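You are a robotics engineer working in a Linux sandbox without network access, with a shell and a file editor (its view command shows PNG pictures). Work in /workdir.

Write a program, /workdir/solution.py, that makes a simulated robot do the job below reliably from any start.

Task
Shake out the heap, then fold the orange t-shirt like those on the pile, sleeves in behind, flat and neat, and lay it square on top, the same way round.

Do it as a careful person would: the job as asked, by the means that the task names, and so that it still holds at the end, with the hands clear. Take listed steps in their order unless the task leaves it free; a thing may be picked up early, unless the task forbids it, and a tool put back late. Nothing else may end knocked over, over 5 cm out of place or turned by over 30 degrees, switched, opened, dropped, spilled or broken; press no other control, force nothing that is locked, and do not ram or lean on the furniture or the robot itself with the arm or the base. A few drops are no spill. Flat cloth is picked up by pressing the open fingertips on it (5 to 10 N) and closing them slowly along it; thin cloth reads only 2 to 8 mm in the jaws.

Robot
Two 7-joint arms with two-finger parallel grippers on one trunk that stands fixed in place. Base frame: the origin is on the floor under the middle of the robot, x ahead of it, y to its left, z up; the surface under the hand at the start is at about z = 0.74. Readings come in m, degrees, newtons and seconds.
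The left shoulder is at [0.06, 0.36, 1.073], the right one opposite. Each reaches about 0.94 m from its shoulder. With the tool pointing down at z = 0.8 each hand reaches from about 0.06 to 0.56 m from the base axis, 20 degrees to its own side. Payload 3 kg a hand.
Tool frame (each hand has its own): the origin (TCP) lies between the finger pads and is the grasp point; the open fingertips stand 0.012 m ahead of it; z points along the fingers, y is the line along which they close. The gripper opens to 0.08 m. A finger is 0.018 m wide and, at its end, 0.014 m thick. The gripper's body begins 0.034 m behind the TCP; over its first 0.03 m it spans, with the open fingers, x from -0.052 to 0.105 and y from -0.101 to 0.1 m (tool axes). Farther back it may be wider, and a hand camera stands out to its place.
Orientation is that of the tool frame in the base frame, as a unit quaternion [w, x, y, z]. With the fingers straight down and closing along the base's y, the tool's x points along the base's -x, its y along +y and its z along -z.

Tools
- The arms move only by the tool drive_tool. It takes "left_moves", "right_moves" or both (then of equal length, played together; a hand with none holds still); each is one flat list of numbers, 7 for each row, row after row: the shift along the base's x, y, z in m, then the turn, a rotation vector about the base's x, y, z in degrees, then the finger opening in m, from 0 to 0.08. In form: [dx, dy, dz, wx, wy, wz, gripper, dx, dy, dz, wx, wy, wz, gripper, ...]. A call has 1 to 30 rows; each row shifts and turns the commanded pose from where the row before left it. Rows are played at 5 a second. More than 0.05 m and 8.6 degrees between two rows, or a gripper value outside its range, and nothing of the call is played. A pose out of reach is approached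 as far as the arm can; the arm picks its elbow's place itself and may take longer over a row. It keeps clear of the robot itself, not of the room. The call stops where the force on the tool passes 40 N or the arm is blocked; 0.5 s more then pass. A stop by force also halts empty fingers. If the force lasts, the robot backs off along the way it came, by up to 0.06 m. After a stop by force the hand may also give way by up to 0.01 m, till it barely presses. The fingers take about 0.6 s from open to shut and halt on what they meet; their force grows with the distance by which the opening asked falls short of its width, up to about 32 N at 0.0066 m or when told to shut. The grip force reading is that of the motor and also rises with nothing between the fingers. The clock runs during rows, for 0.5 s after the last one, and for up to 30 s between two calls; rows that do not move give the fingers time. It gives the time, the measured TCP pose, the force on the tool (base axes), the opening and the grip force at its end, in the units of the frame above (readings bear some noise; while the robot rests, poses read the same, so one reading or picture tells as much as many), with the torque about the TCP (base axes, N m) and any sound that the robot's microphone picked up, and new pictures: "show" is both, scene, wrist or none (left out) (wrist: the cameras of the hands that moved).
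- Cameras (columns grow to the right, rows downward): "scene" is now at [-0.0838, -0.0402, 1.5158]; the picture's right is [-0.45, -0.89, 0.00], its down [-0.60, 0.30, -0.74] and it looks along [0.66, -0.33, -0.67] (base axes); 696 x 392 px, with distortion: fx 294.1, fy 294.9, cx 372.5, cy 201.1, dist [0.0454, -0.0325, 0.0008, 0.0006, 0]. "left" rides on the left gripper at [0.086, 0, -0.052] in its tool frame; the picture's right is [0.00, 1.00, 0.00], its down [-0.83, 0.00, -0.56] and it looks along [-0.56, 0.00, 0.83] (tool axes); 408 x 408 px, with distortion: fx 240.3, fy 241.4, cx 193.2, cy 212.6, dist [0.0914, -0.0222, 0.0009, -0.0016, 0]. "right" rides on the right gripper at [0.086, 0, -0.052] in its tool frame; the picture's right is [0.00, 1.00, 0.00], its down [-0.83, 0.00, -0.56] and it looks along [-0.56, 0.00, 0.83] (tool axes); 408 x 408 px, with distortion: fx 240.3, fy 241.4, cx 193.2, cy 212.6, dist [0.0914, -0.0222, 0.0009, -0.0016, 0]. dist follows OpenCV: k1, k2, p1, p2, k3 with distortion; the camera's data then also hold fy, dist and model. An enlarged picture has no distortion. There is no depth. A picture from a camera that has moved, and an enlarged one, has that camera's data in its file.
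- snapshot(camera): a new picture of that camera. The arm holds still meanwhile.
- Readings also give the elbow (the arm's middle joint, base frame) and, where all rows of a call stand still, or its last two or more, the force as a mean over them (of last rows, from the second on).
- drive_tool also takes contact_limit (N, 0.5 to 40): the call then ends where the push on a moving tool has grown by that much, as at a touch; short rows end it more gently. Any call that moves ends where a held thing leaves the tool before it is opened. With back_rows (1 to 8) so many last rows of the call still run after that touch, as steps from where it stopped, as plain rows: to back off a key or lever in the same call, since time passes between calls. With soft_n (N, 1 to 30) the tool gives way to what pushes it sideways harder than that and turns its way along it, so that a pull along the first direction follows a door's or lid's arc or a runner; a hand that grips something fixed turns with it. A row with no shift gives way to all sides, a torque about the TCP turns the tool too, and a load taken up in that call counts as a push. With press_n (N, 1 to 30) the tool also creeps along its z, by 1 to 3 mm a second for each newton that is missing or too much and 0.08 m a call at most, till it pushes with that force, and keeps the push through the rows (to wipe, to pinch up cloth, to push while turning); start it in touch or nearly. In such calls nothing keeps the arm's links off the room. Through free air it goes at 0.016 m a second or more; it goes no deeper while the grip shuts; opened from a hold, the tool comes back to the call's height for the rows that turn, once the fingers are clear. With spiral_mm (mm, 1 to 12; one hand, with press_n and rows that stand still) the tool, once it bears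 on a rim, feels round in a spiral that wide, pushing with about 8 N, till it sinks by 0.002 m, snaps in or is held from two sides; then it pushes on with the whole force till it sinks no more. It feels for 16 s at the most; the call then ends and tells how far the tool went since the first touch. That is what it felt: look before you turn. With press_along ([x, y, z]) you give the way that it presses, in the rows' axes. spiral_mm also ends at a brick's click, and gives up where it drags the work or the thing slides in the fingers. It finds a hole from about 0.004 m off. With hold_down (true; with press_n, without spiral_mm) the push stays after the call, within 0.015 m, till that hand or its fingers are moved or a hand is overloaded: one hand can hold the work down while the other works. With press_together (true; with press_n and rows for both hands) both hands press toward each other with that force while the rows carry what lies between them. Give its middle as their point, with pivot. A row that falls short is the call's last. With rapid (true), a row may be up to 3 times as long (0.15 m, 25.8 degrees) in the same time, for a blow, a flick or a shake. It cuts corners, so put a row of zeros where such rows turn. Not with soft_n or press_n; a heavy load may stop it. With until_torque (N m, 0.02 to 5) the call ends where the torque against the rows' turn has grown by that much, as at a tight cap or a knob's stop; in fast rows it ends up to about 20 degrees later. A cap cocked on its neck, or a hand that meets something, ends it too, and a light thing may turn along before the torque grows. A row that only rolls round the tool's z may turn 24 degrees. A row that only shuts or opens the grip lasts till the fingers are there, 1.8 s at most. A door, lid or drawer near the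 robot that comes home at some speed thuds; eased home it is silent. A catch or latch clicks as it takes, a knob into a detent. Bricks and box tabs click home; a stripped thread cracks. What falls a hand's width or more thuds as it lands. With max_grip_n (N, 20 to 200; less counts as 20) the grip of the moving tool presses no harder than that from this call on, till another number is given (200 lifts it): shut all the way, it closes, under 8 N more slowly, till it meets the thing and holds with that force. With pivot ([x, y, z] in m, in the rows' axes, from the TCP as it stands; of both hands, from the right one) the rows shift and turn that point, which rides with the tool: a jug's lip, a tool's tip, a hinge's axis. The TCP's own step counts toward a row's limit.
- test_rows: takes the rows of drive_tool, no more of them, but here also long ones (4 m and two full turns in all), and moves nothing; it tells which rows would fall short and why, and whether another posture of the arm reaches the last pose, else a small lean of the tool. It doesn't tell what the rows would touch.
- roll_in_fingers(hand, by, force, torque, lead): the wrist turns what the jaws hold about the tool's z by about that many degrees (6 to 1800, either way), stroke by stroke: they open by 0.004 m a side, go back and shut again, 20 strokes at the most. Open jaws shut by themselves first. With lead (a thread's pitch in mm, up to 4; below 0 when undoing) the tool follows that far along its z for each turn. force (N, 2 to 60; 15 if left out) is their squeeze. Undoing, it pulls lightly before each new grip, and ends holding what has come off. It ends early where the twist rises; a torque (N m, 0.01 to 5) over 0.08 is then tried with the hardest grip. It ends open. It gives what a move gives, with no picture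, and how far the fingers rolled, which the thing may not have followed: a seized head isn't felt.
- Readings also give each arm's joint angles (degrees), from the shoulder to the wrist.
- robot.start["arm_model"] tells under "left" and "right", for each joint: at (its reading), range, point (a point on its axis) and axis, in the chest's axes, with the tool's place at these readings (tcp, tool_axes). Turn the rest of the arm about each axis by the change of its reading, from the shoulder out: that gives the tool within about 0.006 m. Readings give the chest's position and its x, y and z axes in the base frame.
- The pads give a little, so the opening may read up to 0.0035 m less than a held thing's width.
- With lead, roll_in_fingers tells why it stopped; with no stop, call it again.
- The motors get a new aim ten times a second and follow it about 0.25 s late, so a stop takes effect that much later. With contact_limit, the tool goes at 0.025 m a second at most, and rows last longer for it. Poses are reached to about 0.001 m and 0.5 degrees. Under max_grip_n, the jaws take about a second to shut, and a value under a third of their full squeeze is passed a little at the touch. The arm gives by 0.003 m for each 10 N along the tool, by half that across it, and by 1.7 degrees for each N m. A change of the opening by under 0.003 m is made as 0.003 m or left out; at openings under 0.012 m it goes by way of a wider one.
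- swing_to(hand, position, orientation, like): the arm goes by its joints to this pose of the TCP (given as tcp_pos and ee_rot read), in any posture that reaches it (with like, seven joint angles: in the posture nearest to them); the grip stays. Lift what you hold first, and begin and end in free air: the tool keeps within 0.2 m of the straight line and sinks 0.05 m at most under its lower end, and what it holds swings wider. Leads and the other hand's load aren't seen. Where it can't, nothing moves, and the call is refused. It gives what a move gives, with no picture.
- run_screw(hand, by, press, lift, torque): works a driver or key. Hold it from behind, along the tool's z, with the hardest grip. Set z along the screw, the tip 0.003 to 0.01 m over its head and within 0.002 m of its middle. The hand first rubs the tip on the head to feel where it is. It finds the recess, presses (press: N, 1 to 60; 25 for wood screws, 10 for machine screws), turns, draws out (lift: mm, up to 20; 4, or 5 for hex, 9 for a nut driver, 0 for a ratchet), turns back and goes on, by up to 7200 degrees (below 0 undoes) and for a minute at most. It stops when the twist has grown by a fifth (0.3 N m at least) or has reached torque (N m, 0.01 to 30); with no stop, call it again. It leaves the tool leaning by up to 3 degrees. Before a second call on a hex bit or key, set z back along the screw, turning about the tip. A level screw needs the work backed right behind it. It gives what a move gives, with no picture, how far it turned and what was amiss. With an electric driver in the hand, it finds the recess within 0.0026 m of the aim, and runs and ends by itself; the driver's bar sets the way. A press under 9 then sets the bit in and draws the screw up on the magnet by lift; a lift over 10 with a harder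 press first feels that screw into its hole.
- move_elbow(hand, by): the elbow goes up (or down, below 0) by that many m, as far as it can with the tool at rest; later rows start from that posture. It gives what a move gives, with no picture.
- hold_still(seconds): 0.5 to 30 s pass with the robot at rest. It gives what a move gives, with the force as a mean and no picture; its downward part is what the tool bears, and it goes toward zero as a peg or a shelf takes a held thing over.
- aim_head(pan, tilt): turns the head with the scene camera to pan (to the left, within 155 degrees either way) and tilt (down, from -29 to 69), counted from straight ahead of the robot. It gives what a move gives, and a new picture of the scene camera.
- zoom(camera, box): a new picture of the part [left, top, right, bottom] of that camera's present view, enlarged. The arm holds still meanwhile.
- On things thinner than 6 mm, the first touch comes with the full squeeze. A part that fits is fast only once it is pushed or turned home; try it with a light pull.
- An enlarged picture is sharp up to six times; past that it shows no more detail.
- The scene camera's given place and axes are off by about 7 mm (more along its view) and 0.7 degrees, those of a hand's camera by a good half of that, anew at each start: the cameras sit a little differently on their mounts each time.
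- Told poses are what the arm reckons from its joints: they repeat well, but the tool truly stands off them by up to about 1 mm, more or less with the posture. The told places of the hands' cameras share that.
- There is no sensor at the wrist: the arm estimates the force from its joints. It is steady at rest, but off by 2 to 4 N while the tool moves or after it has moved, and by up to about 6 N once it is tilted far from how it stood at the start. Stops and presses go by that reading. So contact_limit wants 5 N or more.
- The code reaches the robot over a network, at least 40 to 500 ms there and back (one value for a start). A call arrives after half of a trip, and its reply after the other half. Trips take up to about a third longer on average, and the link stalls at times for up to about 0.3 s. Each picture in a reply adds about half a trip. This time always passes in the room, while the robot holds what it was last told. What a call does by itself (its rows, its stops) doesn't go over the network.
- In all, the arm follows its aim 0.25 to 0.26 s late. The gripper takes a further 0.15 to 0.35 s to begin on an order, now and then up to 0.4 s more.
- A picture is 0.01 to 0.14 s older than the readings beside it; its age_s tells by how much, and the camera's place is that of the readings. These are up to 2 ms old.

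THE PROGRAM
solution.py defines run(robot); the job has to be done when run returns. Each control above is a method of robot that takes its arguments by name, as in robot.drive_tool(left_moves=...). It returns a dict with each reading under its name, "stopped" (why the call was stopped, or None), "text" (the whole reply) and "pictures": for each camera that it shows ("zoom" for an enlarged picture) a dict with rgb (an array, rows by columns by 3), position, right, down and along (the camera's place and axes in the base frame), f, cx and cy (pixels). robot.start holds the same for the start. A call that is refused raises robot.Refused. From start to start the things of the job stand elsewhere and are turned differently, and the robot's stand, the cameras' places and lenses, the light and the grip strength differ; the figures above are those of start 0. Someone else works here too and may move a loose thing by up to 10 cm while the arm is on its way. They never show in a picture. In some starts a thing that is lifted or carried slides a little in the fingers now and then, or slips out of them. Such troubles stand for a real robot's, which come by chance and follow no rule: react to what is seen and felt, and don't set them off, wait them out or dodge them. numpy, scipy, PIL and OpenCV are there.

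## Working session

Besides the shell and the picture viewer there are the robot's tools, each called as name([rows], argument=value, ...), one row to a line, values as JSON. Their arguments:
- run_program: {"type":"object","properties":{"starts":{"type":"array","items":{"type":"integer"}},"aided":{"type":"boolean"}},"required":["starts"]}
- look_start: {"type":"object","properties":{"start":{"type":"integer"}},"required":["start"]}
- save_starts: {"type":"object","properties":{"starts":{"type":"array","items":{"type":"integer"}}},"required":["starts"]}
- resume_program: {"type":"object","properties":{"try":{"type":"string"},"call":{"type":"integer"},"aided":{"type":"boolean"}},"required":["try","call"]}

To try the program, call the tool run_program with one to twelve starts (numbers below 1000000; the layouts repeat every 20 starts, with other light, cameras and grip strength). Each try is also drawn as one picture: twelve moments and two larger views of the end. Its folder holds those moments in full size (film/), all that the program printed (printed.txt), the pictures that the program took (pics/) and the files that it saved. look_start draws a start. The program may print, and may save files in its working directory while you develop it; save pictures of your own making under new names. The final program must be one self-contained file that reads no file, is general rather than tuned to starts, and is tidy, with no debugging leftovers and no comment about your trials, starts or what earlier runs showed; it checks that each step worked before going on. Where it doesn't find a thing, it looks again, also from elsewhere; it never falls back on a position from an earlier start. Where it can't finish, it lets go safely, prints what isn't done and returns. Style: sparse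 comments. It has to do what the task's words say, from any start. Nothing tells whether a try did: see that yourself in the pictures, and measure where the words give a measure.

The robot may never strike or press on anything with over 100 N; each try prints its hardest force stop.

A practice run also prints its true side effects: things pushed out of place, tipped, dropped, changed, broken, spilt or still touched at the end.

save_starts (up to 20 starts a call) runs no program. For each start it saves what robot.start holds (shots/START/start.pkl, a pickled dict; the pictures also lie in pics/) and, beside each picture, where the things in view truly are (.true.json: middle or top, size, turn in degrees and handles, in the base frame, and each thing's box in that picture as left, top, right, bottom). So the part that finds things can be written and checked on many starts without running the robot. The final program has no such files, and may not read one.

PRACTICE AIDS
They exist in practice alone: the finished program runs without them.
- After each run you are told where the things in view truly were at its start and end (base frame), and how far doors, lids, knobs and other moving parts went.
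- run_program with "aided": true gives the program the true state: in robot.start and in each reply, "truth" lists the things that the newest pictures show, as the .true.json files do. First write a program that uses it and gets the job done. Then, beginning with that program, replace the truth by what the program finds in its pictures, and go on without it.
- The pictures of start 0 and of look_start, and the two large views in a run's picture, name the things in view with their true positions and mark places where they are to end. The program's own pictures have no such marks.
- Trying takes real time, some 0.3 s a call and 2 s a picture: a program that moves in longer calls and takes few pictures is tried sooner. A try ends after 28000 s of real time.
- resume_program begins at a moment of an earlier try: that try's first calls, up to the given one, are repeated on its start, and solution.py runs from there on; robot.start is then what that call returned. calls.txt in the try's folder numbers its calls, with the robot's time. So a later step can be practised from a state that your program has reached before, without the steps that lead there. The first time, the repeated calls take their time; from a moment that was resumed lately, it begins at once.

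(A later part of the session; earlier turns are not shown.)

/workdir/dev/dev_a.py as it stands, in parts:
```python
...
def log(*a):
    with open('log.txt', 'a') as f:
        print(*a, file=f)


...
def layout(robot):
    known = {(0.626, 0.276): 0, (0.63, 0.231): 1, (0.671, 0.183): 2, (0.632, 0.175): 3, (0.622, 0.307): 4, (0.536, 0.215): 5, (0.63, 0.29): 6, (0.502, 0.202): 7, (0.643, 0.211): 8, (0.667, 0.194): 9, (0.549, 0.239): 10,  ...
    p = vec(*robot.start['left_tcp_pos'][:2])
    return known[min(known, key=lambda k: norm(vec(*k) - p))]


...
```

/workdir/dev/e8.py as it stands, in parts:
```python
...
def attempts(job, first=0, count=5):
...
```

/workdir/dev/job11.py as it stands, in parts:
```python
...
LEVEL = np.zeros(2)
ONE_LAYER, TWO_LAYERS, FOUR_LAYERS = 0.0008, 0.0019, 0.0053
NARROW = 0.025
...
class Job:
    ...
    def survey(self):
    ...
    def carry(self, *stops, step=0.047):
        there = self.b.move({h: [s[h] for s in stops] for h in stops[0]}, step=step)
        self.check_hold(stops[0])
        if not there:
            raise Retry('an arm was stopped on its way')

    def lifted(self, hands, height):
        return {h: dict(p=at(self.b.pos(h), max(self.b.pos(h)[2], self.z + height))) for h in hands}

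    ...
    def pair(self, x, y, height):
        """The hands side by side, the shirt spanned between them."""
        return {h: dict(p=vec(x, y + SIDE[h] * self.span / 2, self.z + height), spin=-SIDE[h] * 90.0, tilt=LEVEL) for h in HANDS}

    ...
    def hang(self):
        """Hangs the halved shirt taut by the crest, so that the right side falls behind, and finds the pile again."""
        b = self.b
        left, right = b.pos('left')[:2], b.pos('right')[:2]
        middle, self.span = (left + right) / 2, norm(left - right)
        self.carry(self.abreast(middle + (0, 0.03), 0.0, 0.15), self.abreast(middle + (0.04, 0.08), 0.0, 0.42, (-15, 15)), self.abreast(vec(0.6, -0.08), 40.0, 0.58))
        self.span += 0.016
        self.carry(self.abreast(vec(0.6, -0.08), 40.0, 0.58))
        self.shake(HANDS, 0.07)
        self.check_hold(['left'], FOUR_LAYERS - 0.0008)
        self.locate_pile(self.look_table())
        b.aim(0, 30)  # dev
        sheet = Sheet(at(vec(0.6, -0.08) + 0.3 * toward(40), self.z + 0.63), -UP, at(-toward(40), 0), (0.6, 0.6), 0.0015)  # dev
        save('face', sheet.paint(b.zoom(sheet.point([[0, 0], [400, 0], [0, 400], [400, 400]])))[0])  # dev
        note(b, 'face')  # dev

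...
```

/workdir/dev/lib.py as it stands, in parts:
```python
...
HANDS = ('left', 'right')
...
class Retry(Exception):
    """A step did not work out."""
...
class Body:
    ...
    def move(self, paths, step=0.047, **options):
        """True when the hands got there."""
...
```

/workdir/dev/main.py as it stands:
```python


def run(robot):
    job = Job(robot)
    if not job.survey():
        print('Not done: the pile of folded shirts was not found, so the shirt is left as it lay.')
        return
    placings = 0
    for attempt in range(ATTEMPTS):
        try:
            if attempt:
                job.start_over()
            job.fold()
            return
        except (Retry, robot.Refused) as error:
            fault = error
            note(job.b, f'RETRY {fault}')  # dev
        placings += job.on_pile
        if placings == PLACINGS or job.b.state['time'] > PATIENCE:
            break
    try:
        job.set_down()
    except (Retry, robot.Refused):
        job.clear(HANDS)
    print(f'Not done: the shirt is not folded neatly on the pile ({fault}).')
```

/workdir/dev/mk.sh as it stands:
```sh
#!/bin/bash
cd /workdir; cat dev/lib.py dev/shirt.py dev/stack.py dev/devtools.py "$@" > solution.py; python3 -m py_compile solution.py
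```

View /tmp/s1.png

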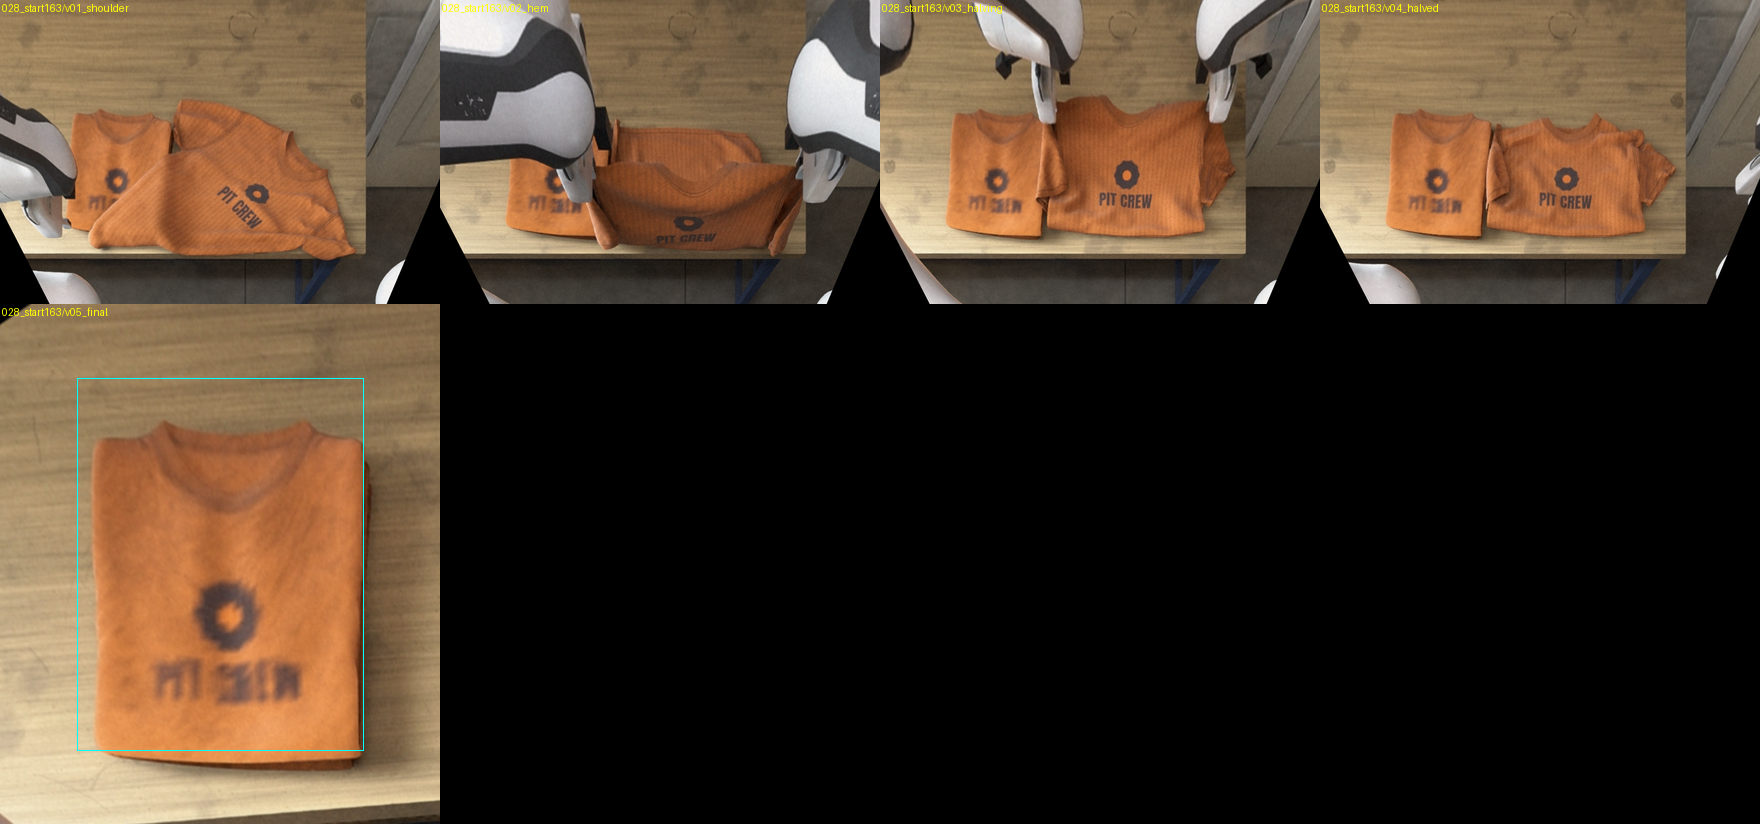

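```bash
cd /workdir; python3 - <<'E'
import glob,re,ast
for f in sorted(glob.glob('runs/0*/log.txt')):
    L=open(f).read().split('\n'); last=None
    for i,l in enumerate(L):
        if 'pinched:' in l: last=re.findall(r'o=([\d.]+)',l)
        if re.match(r'\[[\d.]+\] (face|hang\w*):',l) and i+2<len(L):
            t=[x for x in L[i+1:i+3] if 'truth' in x]
            if not t: continue
            c=ast.literal_eval(re.search(r'truth (\[\[.*?\]\])',t[0]).group(1)); z=float(re.search(r'l \[[^\]]*, ([\d.]+)\]',l).group(1))
            print(f[5:-8],last,re.findall(r'o=([\d.]+)',l),'hem corners below hand',round(z-c[0][2],2),round(z-c[1][2],2))
E
```

```text
012_start1 ['0.007', '0.0038'] ['0.0032', '0.0036'] hem corners below hand 0.6 0.6
012_start10 ['0.0053', '0.0039'] ['0.0045', '0.0036'] hem corners below hand 0.6 0.6
012_start3 ['0.0039', '0.0036'] ['0.0036', '0.0034'] hem corners below hand 0.6 0.61
012_start7 ['0.0042', '0.0038'] ['0.004', '0.0036'] hem corners below hand 0.62 0.62
014_start1 ['0.0038', '0.0036'] ['0.0036', '0.0034'] hem corners below hand 0.6 0.6
014_start10 ['0.0039', '0.0036'] ['0.0036', '0.0036'] hem corners below hand 0.6 0.59
014_start3 ['0.0026', '0.0036'] ['0.0026', '0.0034'] hem corners below hand 0.61 0.6
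014_start7 ['0.0032', '0.0038'] ['0.0032', '0.0036'] hem corners below hand 0.6 0.6
015_start1 ['0.0036', '0.004'] ['0.0036', '0.004'] hem corners below hand 0.6 0.59
015_start1 ['0.0084', '0.0072'] ['0.0072', '0.0068'] hem corners below hand 0.38 0.07
015_start10 ['0.0042', '0.0031'] ['0.0039', '0.0028'] hem corners below hand 0.59 0.61
015_start10 ['0.0081', '0.0078'] ['0.0076', '0.0073'] hem corners below hand 0.42 0.05
015_start3 ['0.0086', '0.0039'] ['0.0036', '0.0036'] hem corners below hand 0.6 0.56
015_start3 ['0.007', '0.0086'] ['0.0065', '0.0073'] hem corners below hand 0.36 0.1
015_start7 ['0.0032', '0.005'] ['0.0032', '0.0034'] hem corners below hand 0.6 0.6
015_start7 ['0.008', '0.0073'] ['0.0071', '0.0069'] hem corners below hand 0.42 0.06
016_start1 ['0.0032', '0.0032'] ['0.0032', '0.0032'] hem corners below hand 0.61 0.62
016_start1 ['0.0032', '0.0032'] ['0.003', '0.003'] hem corners below hand 0.61 0.64
016_start1 ['0.0028', '0.0086'] ['0.0028', '0.0076'] hem corners below hand 0.5 0.26
016_start10 ['0.0022', '0.0031'] ['0.0022', '0.0028'] hem corners below hand 0.61 0.62
016_start10 ['0.0081', '0.0076'] ['0.0073', '0.007'] hem corners below hand 0.4 0.05
016_start3 ['0.0023', '0.0031'] ['0.0023', '0.0031'] hem corners below hand 0.62 0.61
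016_start3 ['0.0023', '0.0031'] ['0.0023', '0.0031'] hem corners below hand 0.62 0.64
016_start3 ['0.0031', '0.0073'] ['0.0031', '0.0068'] hem corners below hand 0.49 0.27
016_start7 ['0.0023', '0.0032'] ['0.0023', '0.0032'] hem corners below hand 0.61 0.61
016_start7 ['0.0069', '0.0076'] ['0.0065', '0.0071'] hem corners below hand 0.38 0.11
017_start1 ['0.0084', '0.0076'] ['0.0076', '0.0072'] hem corners below hand 0.37 0.08
017_start10 ['0.0062', '0.0084'] ['0.0056', '0.0081'] hem corners below hand 0.39 0.05
017_start12 ['0.0076', '0.0076'] ['0.0049', '0.0072'] hem corners below hand 0.38 0.08
017_start3 ['0.0073', '0.0081'] ['0.0065', '0.0078'] hem corners below hand 0.38 0.06
020_start14 ['0.0067', '0.0073'] ['0.0064', '0.007'] hem corners below hand 0.41 0.07
020_start4 ['0.0084', '0.008'] ['0.0076', '0.0076'] hem corners below hand 0.39 0.06
020_start5 ['0.0076', '0.0065'] ['0.0072', '0.0049'] hem corners below hand 0.4 0.06
021_start0 ['0.0074', '0.0075'] ['0.0071', '0.0072'] hem corners below hand 0.39 0.06
021_start13 ['0.0083', '0.007'] ['0.0079', '0.0068'] hem corners below hand 0.39 0.08
021_start16 ['0.0068', '0.0094'] ['0.006', '0.0086'] hem corners below hand 0.38 0.1
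021_start2 ['0.0056', '0.0063'] ['0.0056', '0.0063'] hem corners below hand 0.41 0.06
021_start8 ['0.0067', '0.0067'] ['0.0065', '0.0061'] hem corners below hand 0.38 0.07
021_start9 ['0.0086', '0.0079'] ['0.0082', '0.0077'] hem corners below hand 0.37 0.07
022_start10 ['0.007', '0.0081'] ['0.0064', '0.0073'] hem corners below hand 0.4 0.06
022_start11 ['0.0074', '0.007'] ['0.007', '0.0066'] hem corners below hand 0.39 0.1
022_start12 ['0.0085', '0.0085'] ['0.0079', '0.0076'] hem corners below hand 0.39 0.08
022_start17 ['0.0082', '0.0078'] ['0.0078', '0.0068'] hem corners below hand 0.37 0.08
022_start17 ['0.0071', '0.0082'] ['0.0065', '0.0078'] hem corners below hand 0.42 0.05
022_start18 ['0.0079', '0.009'] ['0.0076', '0.0083'] hem corners below hand 0.35 0.07
022_start19 ['0.008', '0.0086'] ['0.0078', '0.0078'] hem corners below hand 0.36 0.04
022_start7 ['0.0055', '0.0092'] ['0.0055', '0.0086'] hem corners below hand 0.38 0.05
024_start163 ['0.002', '0.0027'] ['0.002', '0.0027'] hem corners below hand 0.62 0.62
024_start163 ['0.002', '0.0027'] ['0.002', '0.0027'] hem corners below hand 0.62 0.62
025_start226 ['0.007', '0.0078'] ['0.0066', '0.0074'] hem corners below hand 0.35 0.06
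026_start226 ['0.0059', '0.0074'] ['0.0055', '0.007'] hem corners below hand 0.36 0.1
```

```bash
cd /workdir; python3 - <<'E'
p='dev/job11.py'; s=open(p).read()
def rep(a,b):
    global s
    assert s.count(a)==1,a
    s=s.replace(a,b)
rep("ONE_LAYER, TWO_LAYERS, FOUR_LAYERS = 0.0008, 0.0019, 0.0053","ONE_LAYER, TWO_LAYERS, THREE_LAYERS, FOUR_LAYERS = 0.0008, 0.0019, 0.0036, 0.0048")
rep("FOUR_LAYERS - 0.0008","THREE_LAYERS")
open(p,'w').write(s)
E
cat > dev/e9.py <<'E'


def run(robot):
    job = Job(robot)
    n = layout(robot)
    log('layout', n)
    job.survey()
    if n in (12, 13):
        def halve():
            del job.halve
            job.carry(job.lifted(HANDS, 0.2), job.pair(0.58, -0.03, 0.74))
            if n == 13:
                job.b.move({'left': [dict(grip=0.05), {}, {}]})
            raise Retry('forced')
        job.halve = halve
    if n == 14:
        def flatten():
            del job.flatten
            return 'forced'
        job.flatten = flatten
    fold = job.fold

    def limited():
        if job.b.state['time'] > 520:
            raise RuntimeError('time')
        fold()
    job.fold = limited
    tail = job.take_tail

    def limited_tail():
        if job.b.state['time'] > 560:
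            raise RuntimeError('time')
        return tail()
    job.take_tail = limited_tail
    attempts(job, 0, 4)
E
dev/mk.sh dev/job11.py dev/e8.py dev/e9.py
```

```text
(no output)
```

run_program(starts=[343,352,353,354], aided=true)

```text
start 343: the program ran to its end; ended at 217 s after 118 calls; force stops 0; side effects: none; picture: runs/029_start343/film.png
truly, at the start (base frame, m): orange t-shirt middle [0.632, -0.167, 0.784], its own corners (two of the hem, then the upper outer ends) [[0.538, -0.175, 0.743], [0.642, -0.149, 0.742], [0.551, -0.292, 0.752], [0.563, -0.108, 0.741]], the middle of its top edge [0.741, -0.199, 0.744], 12% lying open; folded orange t-shirt middle [0.57, 0.335, 0.769], turned -95.0 degrees; folded orange t-shirt middle [0.586, 0.332, 0.749], turned -98.0 degrees
truly, at the end (base frame, m): orange t-shirt middle [0.55, 0.335, 0.791], its own corners (two of the hem, then the upper outer ends) [[0.671, 0.334, 0.785], [0.674, 0.272, 0.793], [0.626, 0.322, 0.797], [0.582, 0.297, 0.783]], the middle of its top edge [0.721, 0.318, 0.781], 29% lying open

start 352: the program ran to its end; ended at 228 s after 103 calls; force stops 0; side effects: none; picture: runs/029_start352/film.png
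truly, at the start (base frame, m): orange t-shirt middle [0.632, -0.167, 0.784], its own corners (two of the hem, then the upper outer ends) [[0.538, -0.175, 0.743], [0.642, -0.149, 0.742], [0.551, -0.292, 0.752], [0.563, -0.108, 0.741]], the middle of its top edge [0.741, -0.199, 0.744], 12% lying open; folded orange t-shirt middle [0.589, 0.382, 0.769], turned -99.0 degrees; folded orange t-shirt middle [0.605, 0.383, 0.749], turned -101.0 degrees
truly, at the end (base frame, m): orange t-shirt middle [0.569, 0.379, 0.791], its own corners (two of the hem, then the upper outer ends) [[0.652, 0.344, 0.784], [0.671, 0.263, 0.796], [0.654, 0.383, 0.79], [0.633, 0.314, 0.78]], the middle of its top edge [0.753, 0.346, 0.781], 30% lying open

start 353: the program ran to its end; ended at 302 s after 132 calls; force stops 0; side effects: none; picture: runs/029_start353/film.png
truly, at the start (base frame, m): orange t-shirt middle [0.632, -0.167, 0.784], its own corners (two of the hem, then the upper outer ends) [[0.538, -0.175, 0.743], [0.642, -0.149, 0.742], [0.551, -0.292, 0.752], [0.563, -0.108, 0.741]], the middle of its top edge [0.741, -0.199, 0.744], 12% lying open; folded orange t-shirt middle [0.594, 0.395, 0.769], turned -84.0 degrees; folded orange t-shirt middle [0.608, 0.407, 0.749], turned -86.0 degrees
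truly, at the end (base frame, m): orange t-shirt middle [0.582, 0.388, 0.79], its own corners (two of the hem, then the upper outer ends) [[0.683, 0.412, 0.783], [0.69, 0.305, 0.792], [0.677, 0.408, 0.794], [0.652, 0.348, 0.78]], the middle of its top edge [0.76, 0.405, 0.781], 30% lying open

start 354: the program ran to its end; ended at 732 s after 357 calls; force stops 2, the hardest at 40 N; side effects: none; picture: runs/029_start354/film.png
truly, at the start (base frame, m): orange t-shirt middle [0.649, -0.212, 0.784], its own corners (two of the hem, then the upper outer ends) [[0.742, -0.205, 0.743], [0.638, -0.231, 0.742], [0.729, -0.087, 0.752], [0.717, -0.272, 0.741]], the middle of its top edge [0.539, -0.181, 0.744], 12% lying open; folded orange t-shirt middle [0.582, 0.358, 0.769], turned -87.0 degrees; folded orange t-shirt middle [0.598, 0.366, 0.749], turned -89.0 degrees
truly, at the end (base frame, m): orange t-shirt middle [0.552, 0.357, 0.793], its own corners (two of the hem, then the upper outer ends) [[0.627, 0.345, 0.787], [0.665, 0.327, 0.781], [0.583, 0.335, 0.793], [0.599, 0.333, 0.78]], the middle of its top edge [0.729, 0.392, 0.783], 28% lying open
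```

```bash
cd /workdir; for d in runs/029_*; do echo "== $d"; grep -v -e joints -e truth -e '^span' -e calibration $d/log.txt | cut -c1-150; done
```

```text
== runs/029_start343
layout 18
pile [0.5711 0.334 ] -4.73
[10.3] heap: l [0.45, 0.58, 1.04] o=0.0799 r [0.45, -0.58, 1.041] o=0.0799
[22.3] pinched: l [0.45, 0.58, 1.04] o=0.0799 r [0.58, -0.298, 0.754] o=0.005
hangs 0.702
[38.7] tail: l [0.45, 0.58, 1.04] o=0.0799 r [0.691, -0.246, 1.308] o=0.0047
[46.2] pinched: l [0.623, -0.07, 0.756] o=0.005 r [0.691, -0.246, 1.309] o=0.0047
[65.1] diagonal: l [0.38, 0.41, 0.813] o=0.005 r [0.38, -0.32, 0.815] o=0.0047
collar [ 0.655 -0.189] 133 0.0013
[69.1] shoulder: l [0.38, 0.41, 0.882] o=0.0601 r [0.42, -0.55, 0.939] o=0.0598
collar [ 0.658 -0.189] 134 0.0011 0.0016
[82.9] pinched: l [0.745, 0.002, 0.755] o=0.0022 r [0.465, -0.271, 0.754] o=0.005
[96.8] hem: l [0.35, 0.16, 1.028] o=0.0022 r [0.349, -0.23, 1.03] o=0.0032
hem 0.702 skew 0.014
[100.2] halving: l [0.654, 0.159, 0.865] o=0.0022 r [0.654, -0.23, 0.864] o=0.0032
short 0.001
[108.4] halved: l [0.5, 0.55, 0.989] o=0.0353 r [0.4, -0.5, 0.879] o=0.0353
halved: fold 0.396 half 0.371 by hem 0.377 skew 0.004 badge 0.005 turn -4.6
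[124.2] pinched: l [0.682, -0.184, 0.759] o=0.0079 r [0.419, -0.165, 0.759] o=0.0076
pile [0.5716 0.3341] -4.89
[132.9] face: l [0.705, 0.009, 1.321] o=0.0076 r [0.493, -0.169, 1.32] o=0.0068
[146.1] placed: l [0.68, 0.204, 0.812] o=0.0068 r [0.403, 0.228, 0.812] o=0.0068
STACK edges [0.148 0.184 0.142 0.168] print [-0.002, -0.018, -0.927] h [0.014 0.022 0.042] bumps 4 None the shirt does not lie flat
STACK edges [0.148 0.184 0.144 0.168] print [-0.001, -0.018, -0.477] h [0.01  0.022 0.032] bumps 1 None None
STACK edges [0.148 0.184 0.144 0.168] print [-0.001, -0.019, -0.194] h [0.01  0.022 0.032] bumps 0 None None
RESULT {'corners': [[-0.129, -0.185], [-0.128, 0.154], [0.14, 0.138], [0.135, -0.163]], 'own_corners': [[0.008, 0.099], [-0.053, 0.107], [-0.007, 0.05
== runs/029_start352
layout 7
pile [0.5889 0.3783] -8.87
[11.9] heap: l [0.45, 0.58, 1.04] o=0.08 r [0.45, -0.58, 1.04] o=0.08
[33.2] pinched: l [0.449, 0.58, 1.04] o=0.08 r [0.577, -0.298, 0.754] o=0.0071
hangs 0.692
[51.4] tail: l [0.45, 0.58, 1.04] o=0.08 r [0.692, -0.213, 1.311] o=0.0047
[64.0] pinched: l [0.65, -0.025, 0.755] o=0.0031 r [0.692, -0.213, 1.311] o=0.0047
[88.2] diagonal: l [0.381, 0.443, 0.815] o=0.0031 r [0.381, -0.305, 0.816] o=0.0043
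collar [ 0.65  -0.186] 130 0.0013
[93.8] shoulder: l [0.38, 0.443, 0.885] o=0.0598 r [0.42, -0.549, 0.94] o=0.0601
collar [ 0.653 -0.185] 131 0.0017 0.0016
[104.8] pinched: l [0.753, 0.0, 0.755] o=0.0025 r [0.454, -0.256, 0.755] o=0.0031
[120.8] hem: l [0.349, 0.173, 1.032] o=0.0025 r [0.348, -0.217, 1.032] o=0.0028
hem 0.704 skew -0.01
[125.3] halving: l [0.656, 0.172, 0.866] o=0.0025 r [0.656, -0.218, 0.865] o=0.0028
short -0.001
[134.5] halved: l [0.5, 0.55, 0.99] o=0.0353 r [0.4, -0.5, 0.881] o=0.035
halved: fold 0.4 half 0.372 by hem 0.379 skew -0.004 badge 0.007 turn -1.6
[149.4] pinched: l [0.686, -0.167, 0.759] o=0.0065 r [0.424, -0.156, 0.758] o=0.0081
pile [0.5892 0.3782] -8.81
[159.1] face: l [0.706, 0.008, 1.321] o=0.0062 r [0.493, -0.168, 1.322] o=0.0074
[173.1] placed: l [0.687, 0.242, 0.814] o=0.0059 r [0.413, 0.284, 0.814] o=0.0071
STACK edges [0.146 0.19  0.142 0.176] print [0.001, -0.012, -0.949] h [0.012 0.022 0.04 ] bumps 3 None the shirt does not lie flat
STACK edges [0.146 0.19  0.14  0.176] print [0.002, -0.013, -1.069] h [0.01  0.022 0.03 ] bumps 0 None None
RESULT {'corners': [[-0.123, -0.186], [-0.136, 0.153], [0.124, 0.169], [0.123, -0.191]], 'own_corners': [[-0.024, 0.067], [-0.101, 0.098], [0.015, 0.0
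== runs/029_start353
layout 9
pile [0.5934 0.3952] 6.57
[14.4] heap: l [0.451, 0.579, 1.04] o=0.0802 r [0.45, -0.58, 1.04] o=0.0802
[32.3] pinched: l [0.451, 0.579, 1.041] o=0.0802 r [0.579, -0.298, 0.754] o=0.0087
hangs 0.712
[51.2] tail: l [0.451, 0.579, 1.04] o=0.0802 r [0.691, -0.19, 1.311] o=0.0049
[61.1] pinched: l [0.624, -0.012, 0.752] o=0.0042 r [0.691, -0.189, 1.311] o=0.0049
[86.9] diagonal: l [0.381, 0.465, 0.817] o=0.0042 r [0.381, -0.277, 0.816] o=0.0049
collar [ 0.653 -0.15 ] 132 0.0017
[92.2] shoulder: l [0.38, 0.465, 0.886] o=0.06 r [0.42, -0.551, 0.941] o=0.06
collar [ 0.655 -0.15 ] 132 0.0034 0.0019
[107.8] pinched: l [0.751, 0.038, 0.754] o=0.0034 r [0.458, -0.227, 0.755] o=0.0068
[126.1] hem: l [0.35, 0.197, 1.031] o=0.003 r [0.349, -0.193, 1.031] o=0.0034
hem 0.662 skew 0.022
[140.3] hem: l [0.349, 0.195, 1.03] o=0.003 r [0.35, -0.196, 1.031] o=0.0034
hem 0.706 skew 0.0
[145.2] halving: l [0.658, 0.196, 0.867] o=0.003 r [0.657, -0.194, 0.867] o=0.0034
short -0.005
[155.4] halved: l [0.5, 0.55, 0.991] o=0.035 r [0.4, -0.5, 0.882] o=0.0353
halved: fold 0.408 half 0.374 by hem 0.385 skew -0.008 badge -0.0 turn 1.2
[169.6] pinched: l [0.686, -0.144, 0.758] o=0.0084 r [0.433, -0.139, 0.758] o=0.0084
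pile [0.594  0.3951] 6.39
[180.1] face: l [0.702, 0.006, 1.322] o=0.0076 r [0.497, -0.166, 1.322] o=0.0076
[194.5] placed: l [0.715, 0.288, 0.815] o=0.0072 r [0.449, 0.258, 0.815] o=0.0076
STACK edges [0.152 0.182 0.142 0.178] print [-0.0, -0.01, -0.133] h [0.01  0.022 0.052] bumps 5 None the shirt does not lie flat
STACK edges [0.154 0.182 0.142 0.178] print [-0.001, -0.01, 0.745] h [0.01  0.022 0.038] bumps 3 None None
STACK edges [0.154 0.18  0.142 0.178] print [-0.001, -0.009, 0.604] h [0.008 0.022 0.036] bumps 1 None None
RESULT {'corners': [[0.126, -0.173], [-0.127, -0.178], [-0.152, 0.149], [0.138, 0.163]], 'own_corners': [[0.007, 0.09], [-0.1, 0.085], [0.004, 0.084],
== runs/029_start354
layout 13
pile [0.5821 0.3583] 3.79
[10.9] heap: l [0.45, 0.579, 1.04] o=0.08 r [0.45, -0.58, 1.04] o=0.08
[21.9] pinched: l [0.45, 0.579, 1.04] o=0.08 r [0.715, -0.084, 0.755] o=0.005
hangs 0.83
[37.3] tail: l [0.45, 0.579, 1.04] o=0.08 r [0.689, -0.219, 1.31] o=0.0037
[45.7] pinched: l [0.49, -0.145, 0.758] o=0.007 r [0.689, -0.219, 1.31] o=0.0037
[64.5] diagonal: l [0.379, 0.437, 0.814] o=0.0055 r [0.378, -0.238, 0.815] o=0.0037
collar [ 0.649 -0.106] 141 0.002
[68.6] shoulder: l [0.379, 0.438, 0.883] o=0.0597 r [0.42, -0.55, 0.94] o=0.06
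collar [ 0.65  -0.106] 141 0.0 0.002
[87.1] pinched: l [0.715, 0.093, 0.755] o=0.0032 r [0.469, -0.21, 0.754] o=0.008
[93.3] RETRY forced: l [0.581, 0.164, 1.481] o=0.0503 r [0.58, -0.226, 1.48] o=0.0037
hangs 0.746
pile [0.5821 0.3582] 3.76
[119.5] heap: l [0.45, 0.58, 1.04] o=0.08 r [0.45, -0.58, 1.04] o=0.0795
[131.0] pinched: l [0.45, 0.58, 1.04] o=0.08 r [0.516, 0.034, 0.756] o=0.004
hangs 0.858
[147.2] tail: l [0.45, 0.58, 1.04] o=0.08 r [0.689, -0.218, 1.311] o=0.0037
[155.1] pinched: l [0.526, -0.043, 0.754] o=0.0055 r [0.689, -0.218, 1.31] o=0.0037
[175.4] diagonal: l [0.378, 0.438, 0.815] o=0.0053 r [0.378, -0.249, 0.816] o=0.0035
collar [0.77  0.125] 204 0.0047
[195.2] aside: l [0.451, 0.579, 1.04] o=0.08 r [0.449, -0.58, 1.04] o=0.0798
collar [0.665 0.065] 229 0.0009
[196.7] shoulder: l [0.451, 0.579, 1.04] o=0.08 r [0.42, -0.55, 0.94] o=0.0798
collar [0.665 0.065] 229 -0.0047 0.0009
[213.4] pinched: l [0.472, 0.133, 0.755] o=0.0075 r [0.757, -0.118, 0.754] o=0.0025
front 0
[239.7] RETRY the shirt was held back to front: l [0.45, 0.579, 1.04] o=0.08 r [0.45, -0.58, 1.04] o=0.08
pile [0.5821 0.3581] 3.77
[245.8] heap: l [0.45, 0.58, 1.04] o=0.08 r [0.45, -0.58, 1.04] o=0.08
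[256.9] pinched: l [0.45, 0.58, 1.04] o=0.08 r [0.478, 0.121, 0.756] o=0.005
hangs 0.752
[273.3] tail: l [0.45, 0.58, 1.04] o=0.08 r [0.69, -0.218, 1.309] o=0.0047
[280.5] pinched: l [0.591, -0.086, 0.755] o=0.0045 r [0.69, -0.218, 1.309] o=0.0047
[300.1] diagonal: l [0.379, 0.437, 0.815] o=0.0043 r [0.379, -0.187, 0.816] o=0.0047
collar [ 0.743 -0.072] 143 0.0031
[305.0] shoulder: l [0.378, 0.437, 0.885] o=0.06 r [0.42, -0.55, 0.94] o=0.0597
collar [ 0.636 -0.173] 124 -0.0029 0.0018
[316.2] pinched: l [0.755, -0.004, 0.755] o=0.0022 r [0.434, -0.215, 0.757] o=0.0
[321.9] pinched: l [0.754, -0.004, 0.763] o=0.0022 r [0.432, -0.213, 0.758] o=0.0
[327.6] pinched: l [0.755, -0.005, 0.763] o=0.0022 r [0.43, -0.21, 0.758] o=0.0013
[332.1] pinched: l [0.754, -0.004, 0.763] o=0.0022 r [0.429, -0.209, 0.754] o=0.0
[343.8] pinched: l [0.754, -0.004, 0.763] o=0.0022 r [0.43, -0.209, 0.758] o=0.0025
[359.4] hem: l [0.347, 0.167, 1.03] o=0.0022 r [0.347, -0.224, 1.03] o=0.0025
hem 0.592 skew 0.076
[373.9] hem: l [0.348, 0.167, 1.03] o=0.0022 r [0.348, -0.222, 1.03] o=0.0022
hem 0.622 skew 0.05
[388.0] hem: l [0.348, 0.166, 1.032] o=0.0022 r [0.348, -0.223, 1.029] o=0.0022
hem 0.664 skew 0.044
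[388.0] RETRY the hem did not come to lie straight: l [0.348, 0.166, 1.032] o=0.0022 r [0.348, -0.223, 1.029] o=0.0022
hangs 0.766
pile [0.582  0.3581] 3.76
[418.9] heap: l [0.45, 0.579, 1.04] o=0.0798 r [0.45, -0.58, 1.04] o=0.08
[432.1] pinched: l [0.451, 0.58, 1.04] o=0.0798 r [0.493, -0.036, 0.754] o=0.0037
hangs 0.762
[449.3] tail: l [0.45, 0.58, 1.04] o=0.0798 r [0.69, -0.218, 1.31] o=0.0035
  stopped: stopped in row 5 (left hand): the force on the tool passed its limit at 40 N (the readings
  stopped: stopped in row 2 (left hand): the force on the tool passed its limit at 40 N (the readings
[459.8] pinched: l [0.607, -0.018, 0.752] o=0.0043 r [0.689, -0.218, 1.31] o=0.0035
[481.3] diagonal: l [0.378, 0.438, 0.815] o=0.0037 r [0.378, -0.324, 0.814] o=0.0035
collar [0.801 0.089] 188 0.0056
[499.8] aside: l [0.45, 0.581, 1.04] o=0.0798 r [0.45, -0.581, 1.04] o=0.08
collar [0.739 0.022] 222 0.0024
[501.3] shoulder: l [0.45, 0.581, 1.04] o=0.0798 r [0.42, -0.55, 0.94] o=0.08
collar [0.739 0.023] 222 -0.0017 0.0024
[517.8] pinched: l [0.553, 0.114, 0.755] o=0.0073 r [0.814, -0.172, 0.754] o=0.0
[524.4] pinched: l [0.552, 0.114, 0.764] o=0.0022 r [0.811, -0.174, 0.755] o=0.0015
[533.5] pinched: l [0.552, 0.114, 0.764] o=0.0022 r [0.812, -0.174, 0.755] o=0.0018
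[538.0] pinched: l [0.552, 0.114, 0.764] o=0.0022 r [0.812, -0.175, 0.755] o=0.0015
[542.7] pinched: l [0.552, 0.114, 0.764] o=0.0022 r [0.813, -0.175, 0.755] o=0.0015
[553.3] pinched: l [0.552, 0.114, 0.764] o=0.0022 r [0.808, -0.177, 0.755] o=0.0025
[568.2] hem: l [0.347, 0.166, 1.03] o=0.0022 r [0.348, -0.224, 1.03] o=0.0022
hem 0.678 skew 0.038
[582.0] hem: l [0.346, 0.167, 1.03] o=0.0022 r [0.347, -0.223, 1.03] o=0.0022
hem 0.682 skew 0.022
[586.0] halving: l [0.634, 0.167, 0.866] o=0.0022 r [0.634, -0.224, 0.865] o=0.0022
short -0.001
[594.6] halved: l [0.5, 0.55, 0.991] o=0.0352 r [0.4, -0.5, 0.881] o=0.0352
halved: fold 0.38 half 0.374 by hem 0.381 skew 0.0 badge -0.019 turn 5.0
[609.5] pinched: l [0.661, -0.18, 0.758] o=0.0073 r [0.404, -0.182, 0.758] o=0.0085
pile [0.5828 0.3581] 3.66
[618.6] face: l [0.704, 0.007, 1.321] o=0.0067 r [0.496, -0.168, 1.32] o=0.0077
[632.6] placed: l [0.704, 0.247, 0.815] o=0.0065 r [0.43, 0.23, 0.814] o=0.0077
STACK edges [0.146 0.194 0.14  0.168] print [-0.005, -0.021, 2.635] h [0.012 0.034 0.052] bumps 5 None the shirt does not lie flat
STACK edges [0.147 0.192 0.146 0.168] print [-0.004, -0.02, 1.852] h [0.012 0.03  0.04 ] bumps 5 None the shirt does not lie flat
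STACK edges [0.148 0.192 0.146 0.168] print [-0.003, -0.019, 2.283] h [0.012 0.028 0.04 ] bumps 5 None the shirt does not lie flat
[730.3] RETRY the shirt does not lie flat: l [0.35, 0.8, 1.04] o=0.0295 r [0.451, -0.58, 1.04] o=0.0348
RESULT {'corners': [[0.126, -0.168], [-0.122, -0.18], [-0.132, 0.13], [0.101, 0.174]], 'own_corners': [[-0.016, 0.043], [-0.036, 0.08], [-0.023, -0.00
```

```bash
cd /workdir; ls; ls dev; ls runs | tail -30; wc -l dev/job11.py dev/final_a.py; cat dev/final.py
```

```text
__pycache__
dev
pics
runs
shots
solution.py
start0
brief.py
chain.py
col.py
dev_a.py
devtools.py
e1.py
e10.py
e2.py
e2a.py
e3.py
e4.py
e4head.py
e5.py
e6.py
e7.py
e8.py
e9.py
fake.py
fakerun.py
final.py
final_a.py
geo.py
hull.py
job10.py
job11.py
job3.py
job5.py
job6.py
job7.py
job8.py
job9.py
lib.py
lib_old.py
main.py
meas.py
mk.sh
mkresume.py
mkresume2.py
r.py
relief.py
relog.py
replay.py
sheet.py
shirt.py
stack.py
top.py
tops.py
021_start9
022_start10
022_start11
022_start12
022_start13
022_start17
022_start18
022_start19
022_start7
023_start100
023_start121
023_start142
023_start163
023_start184
023_start205
023_start226
023_start247
023_start268
023_start289
023_start310
023_start331
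024_start163
025_start226
026_start226
027_start226
028_start163
029_start343
029_start352
029_start353
029_start354
  506 dev/job11.py
 1023 dev/final_a.py
 1529 total
# builds the tidy solution.py: final.py job.py
import re,sys
head='"""Shakes out the heaped t-shirt, folds it and lays it on the pile."""\n'
s=head+''.join(open('/workdir/dev/'+f).read() for f in ('lib.py','shirt.py','stack.py',sys.argv[1],'main.py'))
s=''.join(l for l in s.splitlines(True) if not l.rstrip().endswith('# dev'))
s=re.sub(r"self\.shirt\('\w+'\)","self.shirt()",s).replace('def shirt(self, name)','def shirt(self)')
s=s.replace('Refused as e:','Refused:').replace(', diff_step=None','')
open('/workdir/solution.py','w').write(s)
```

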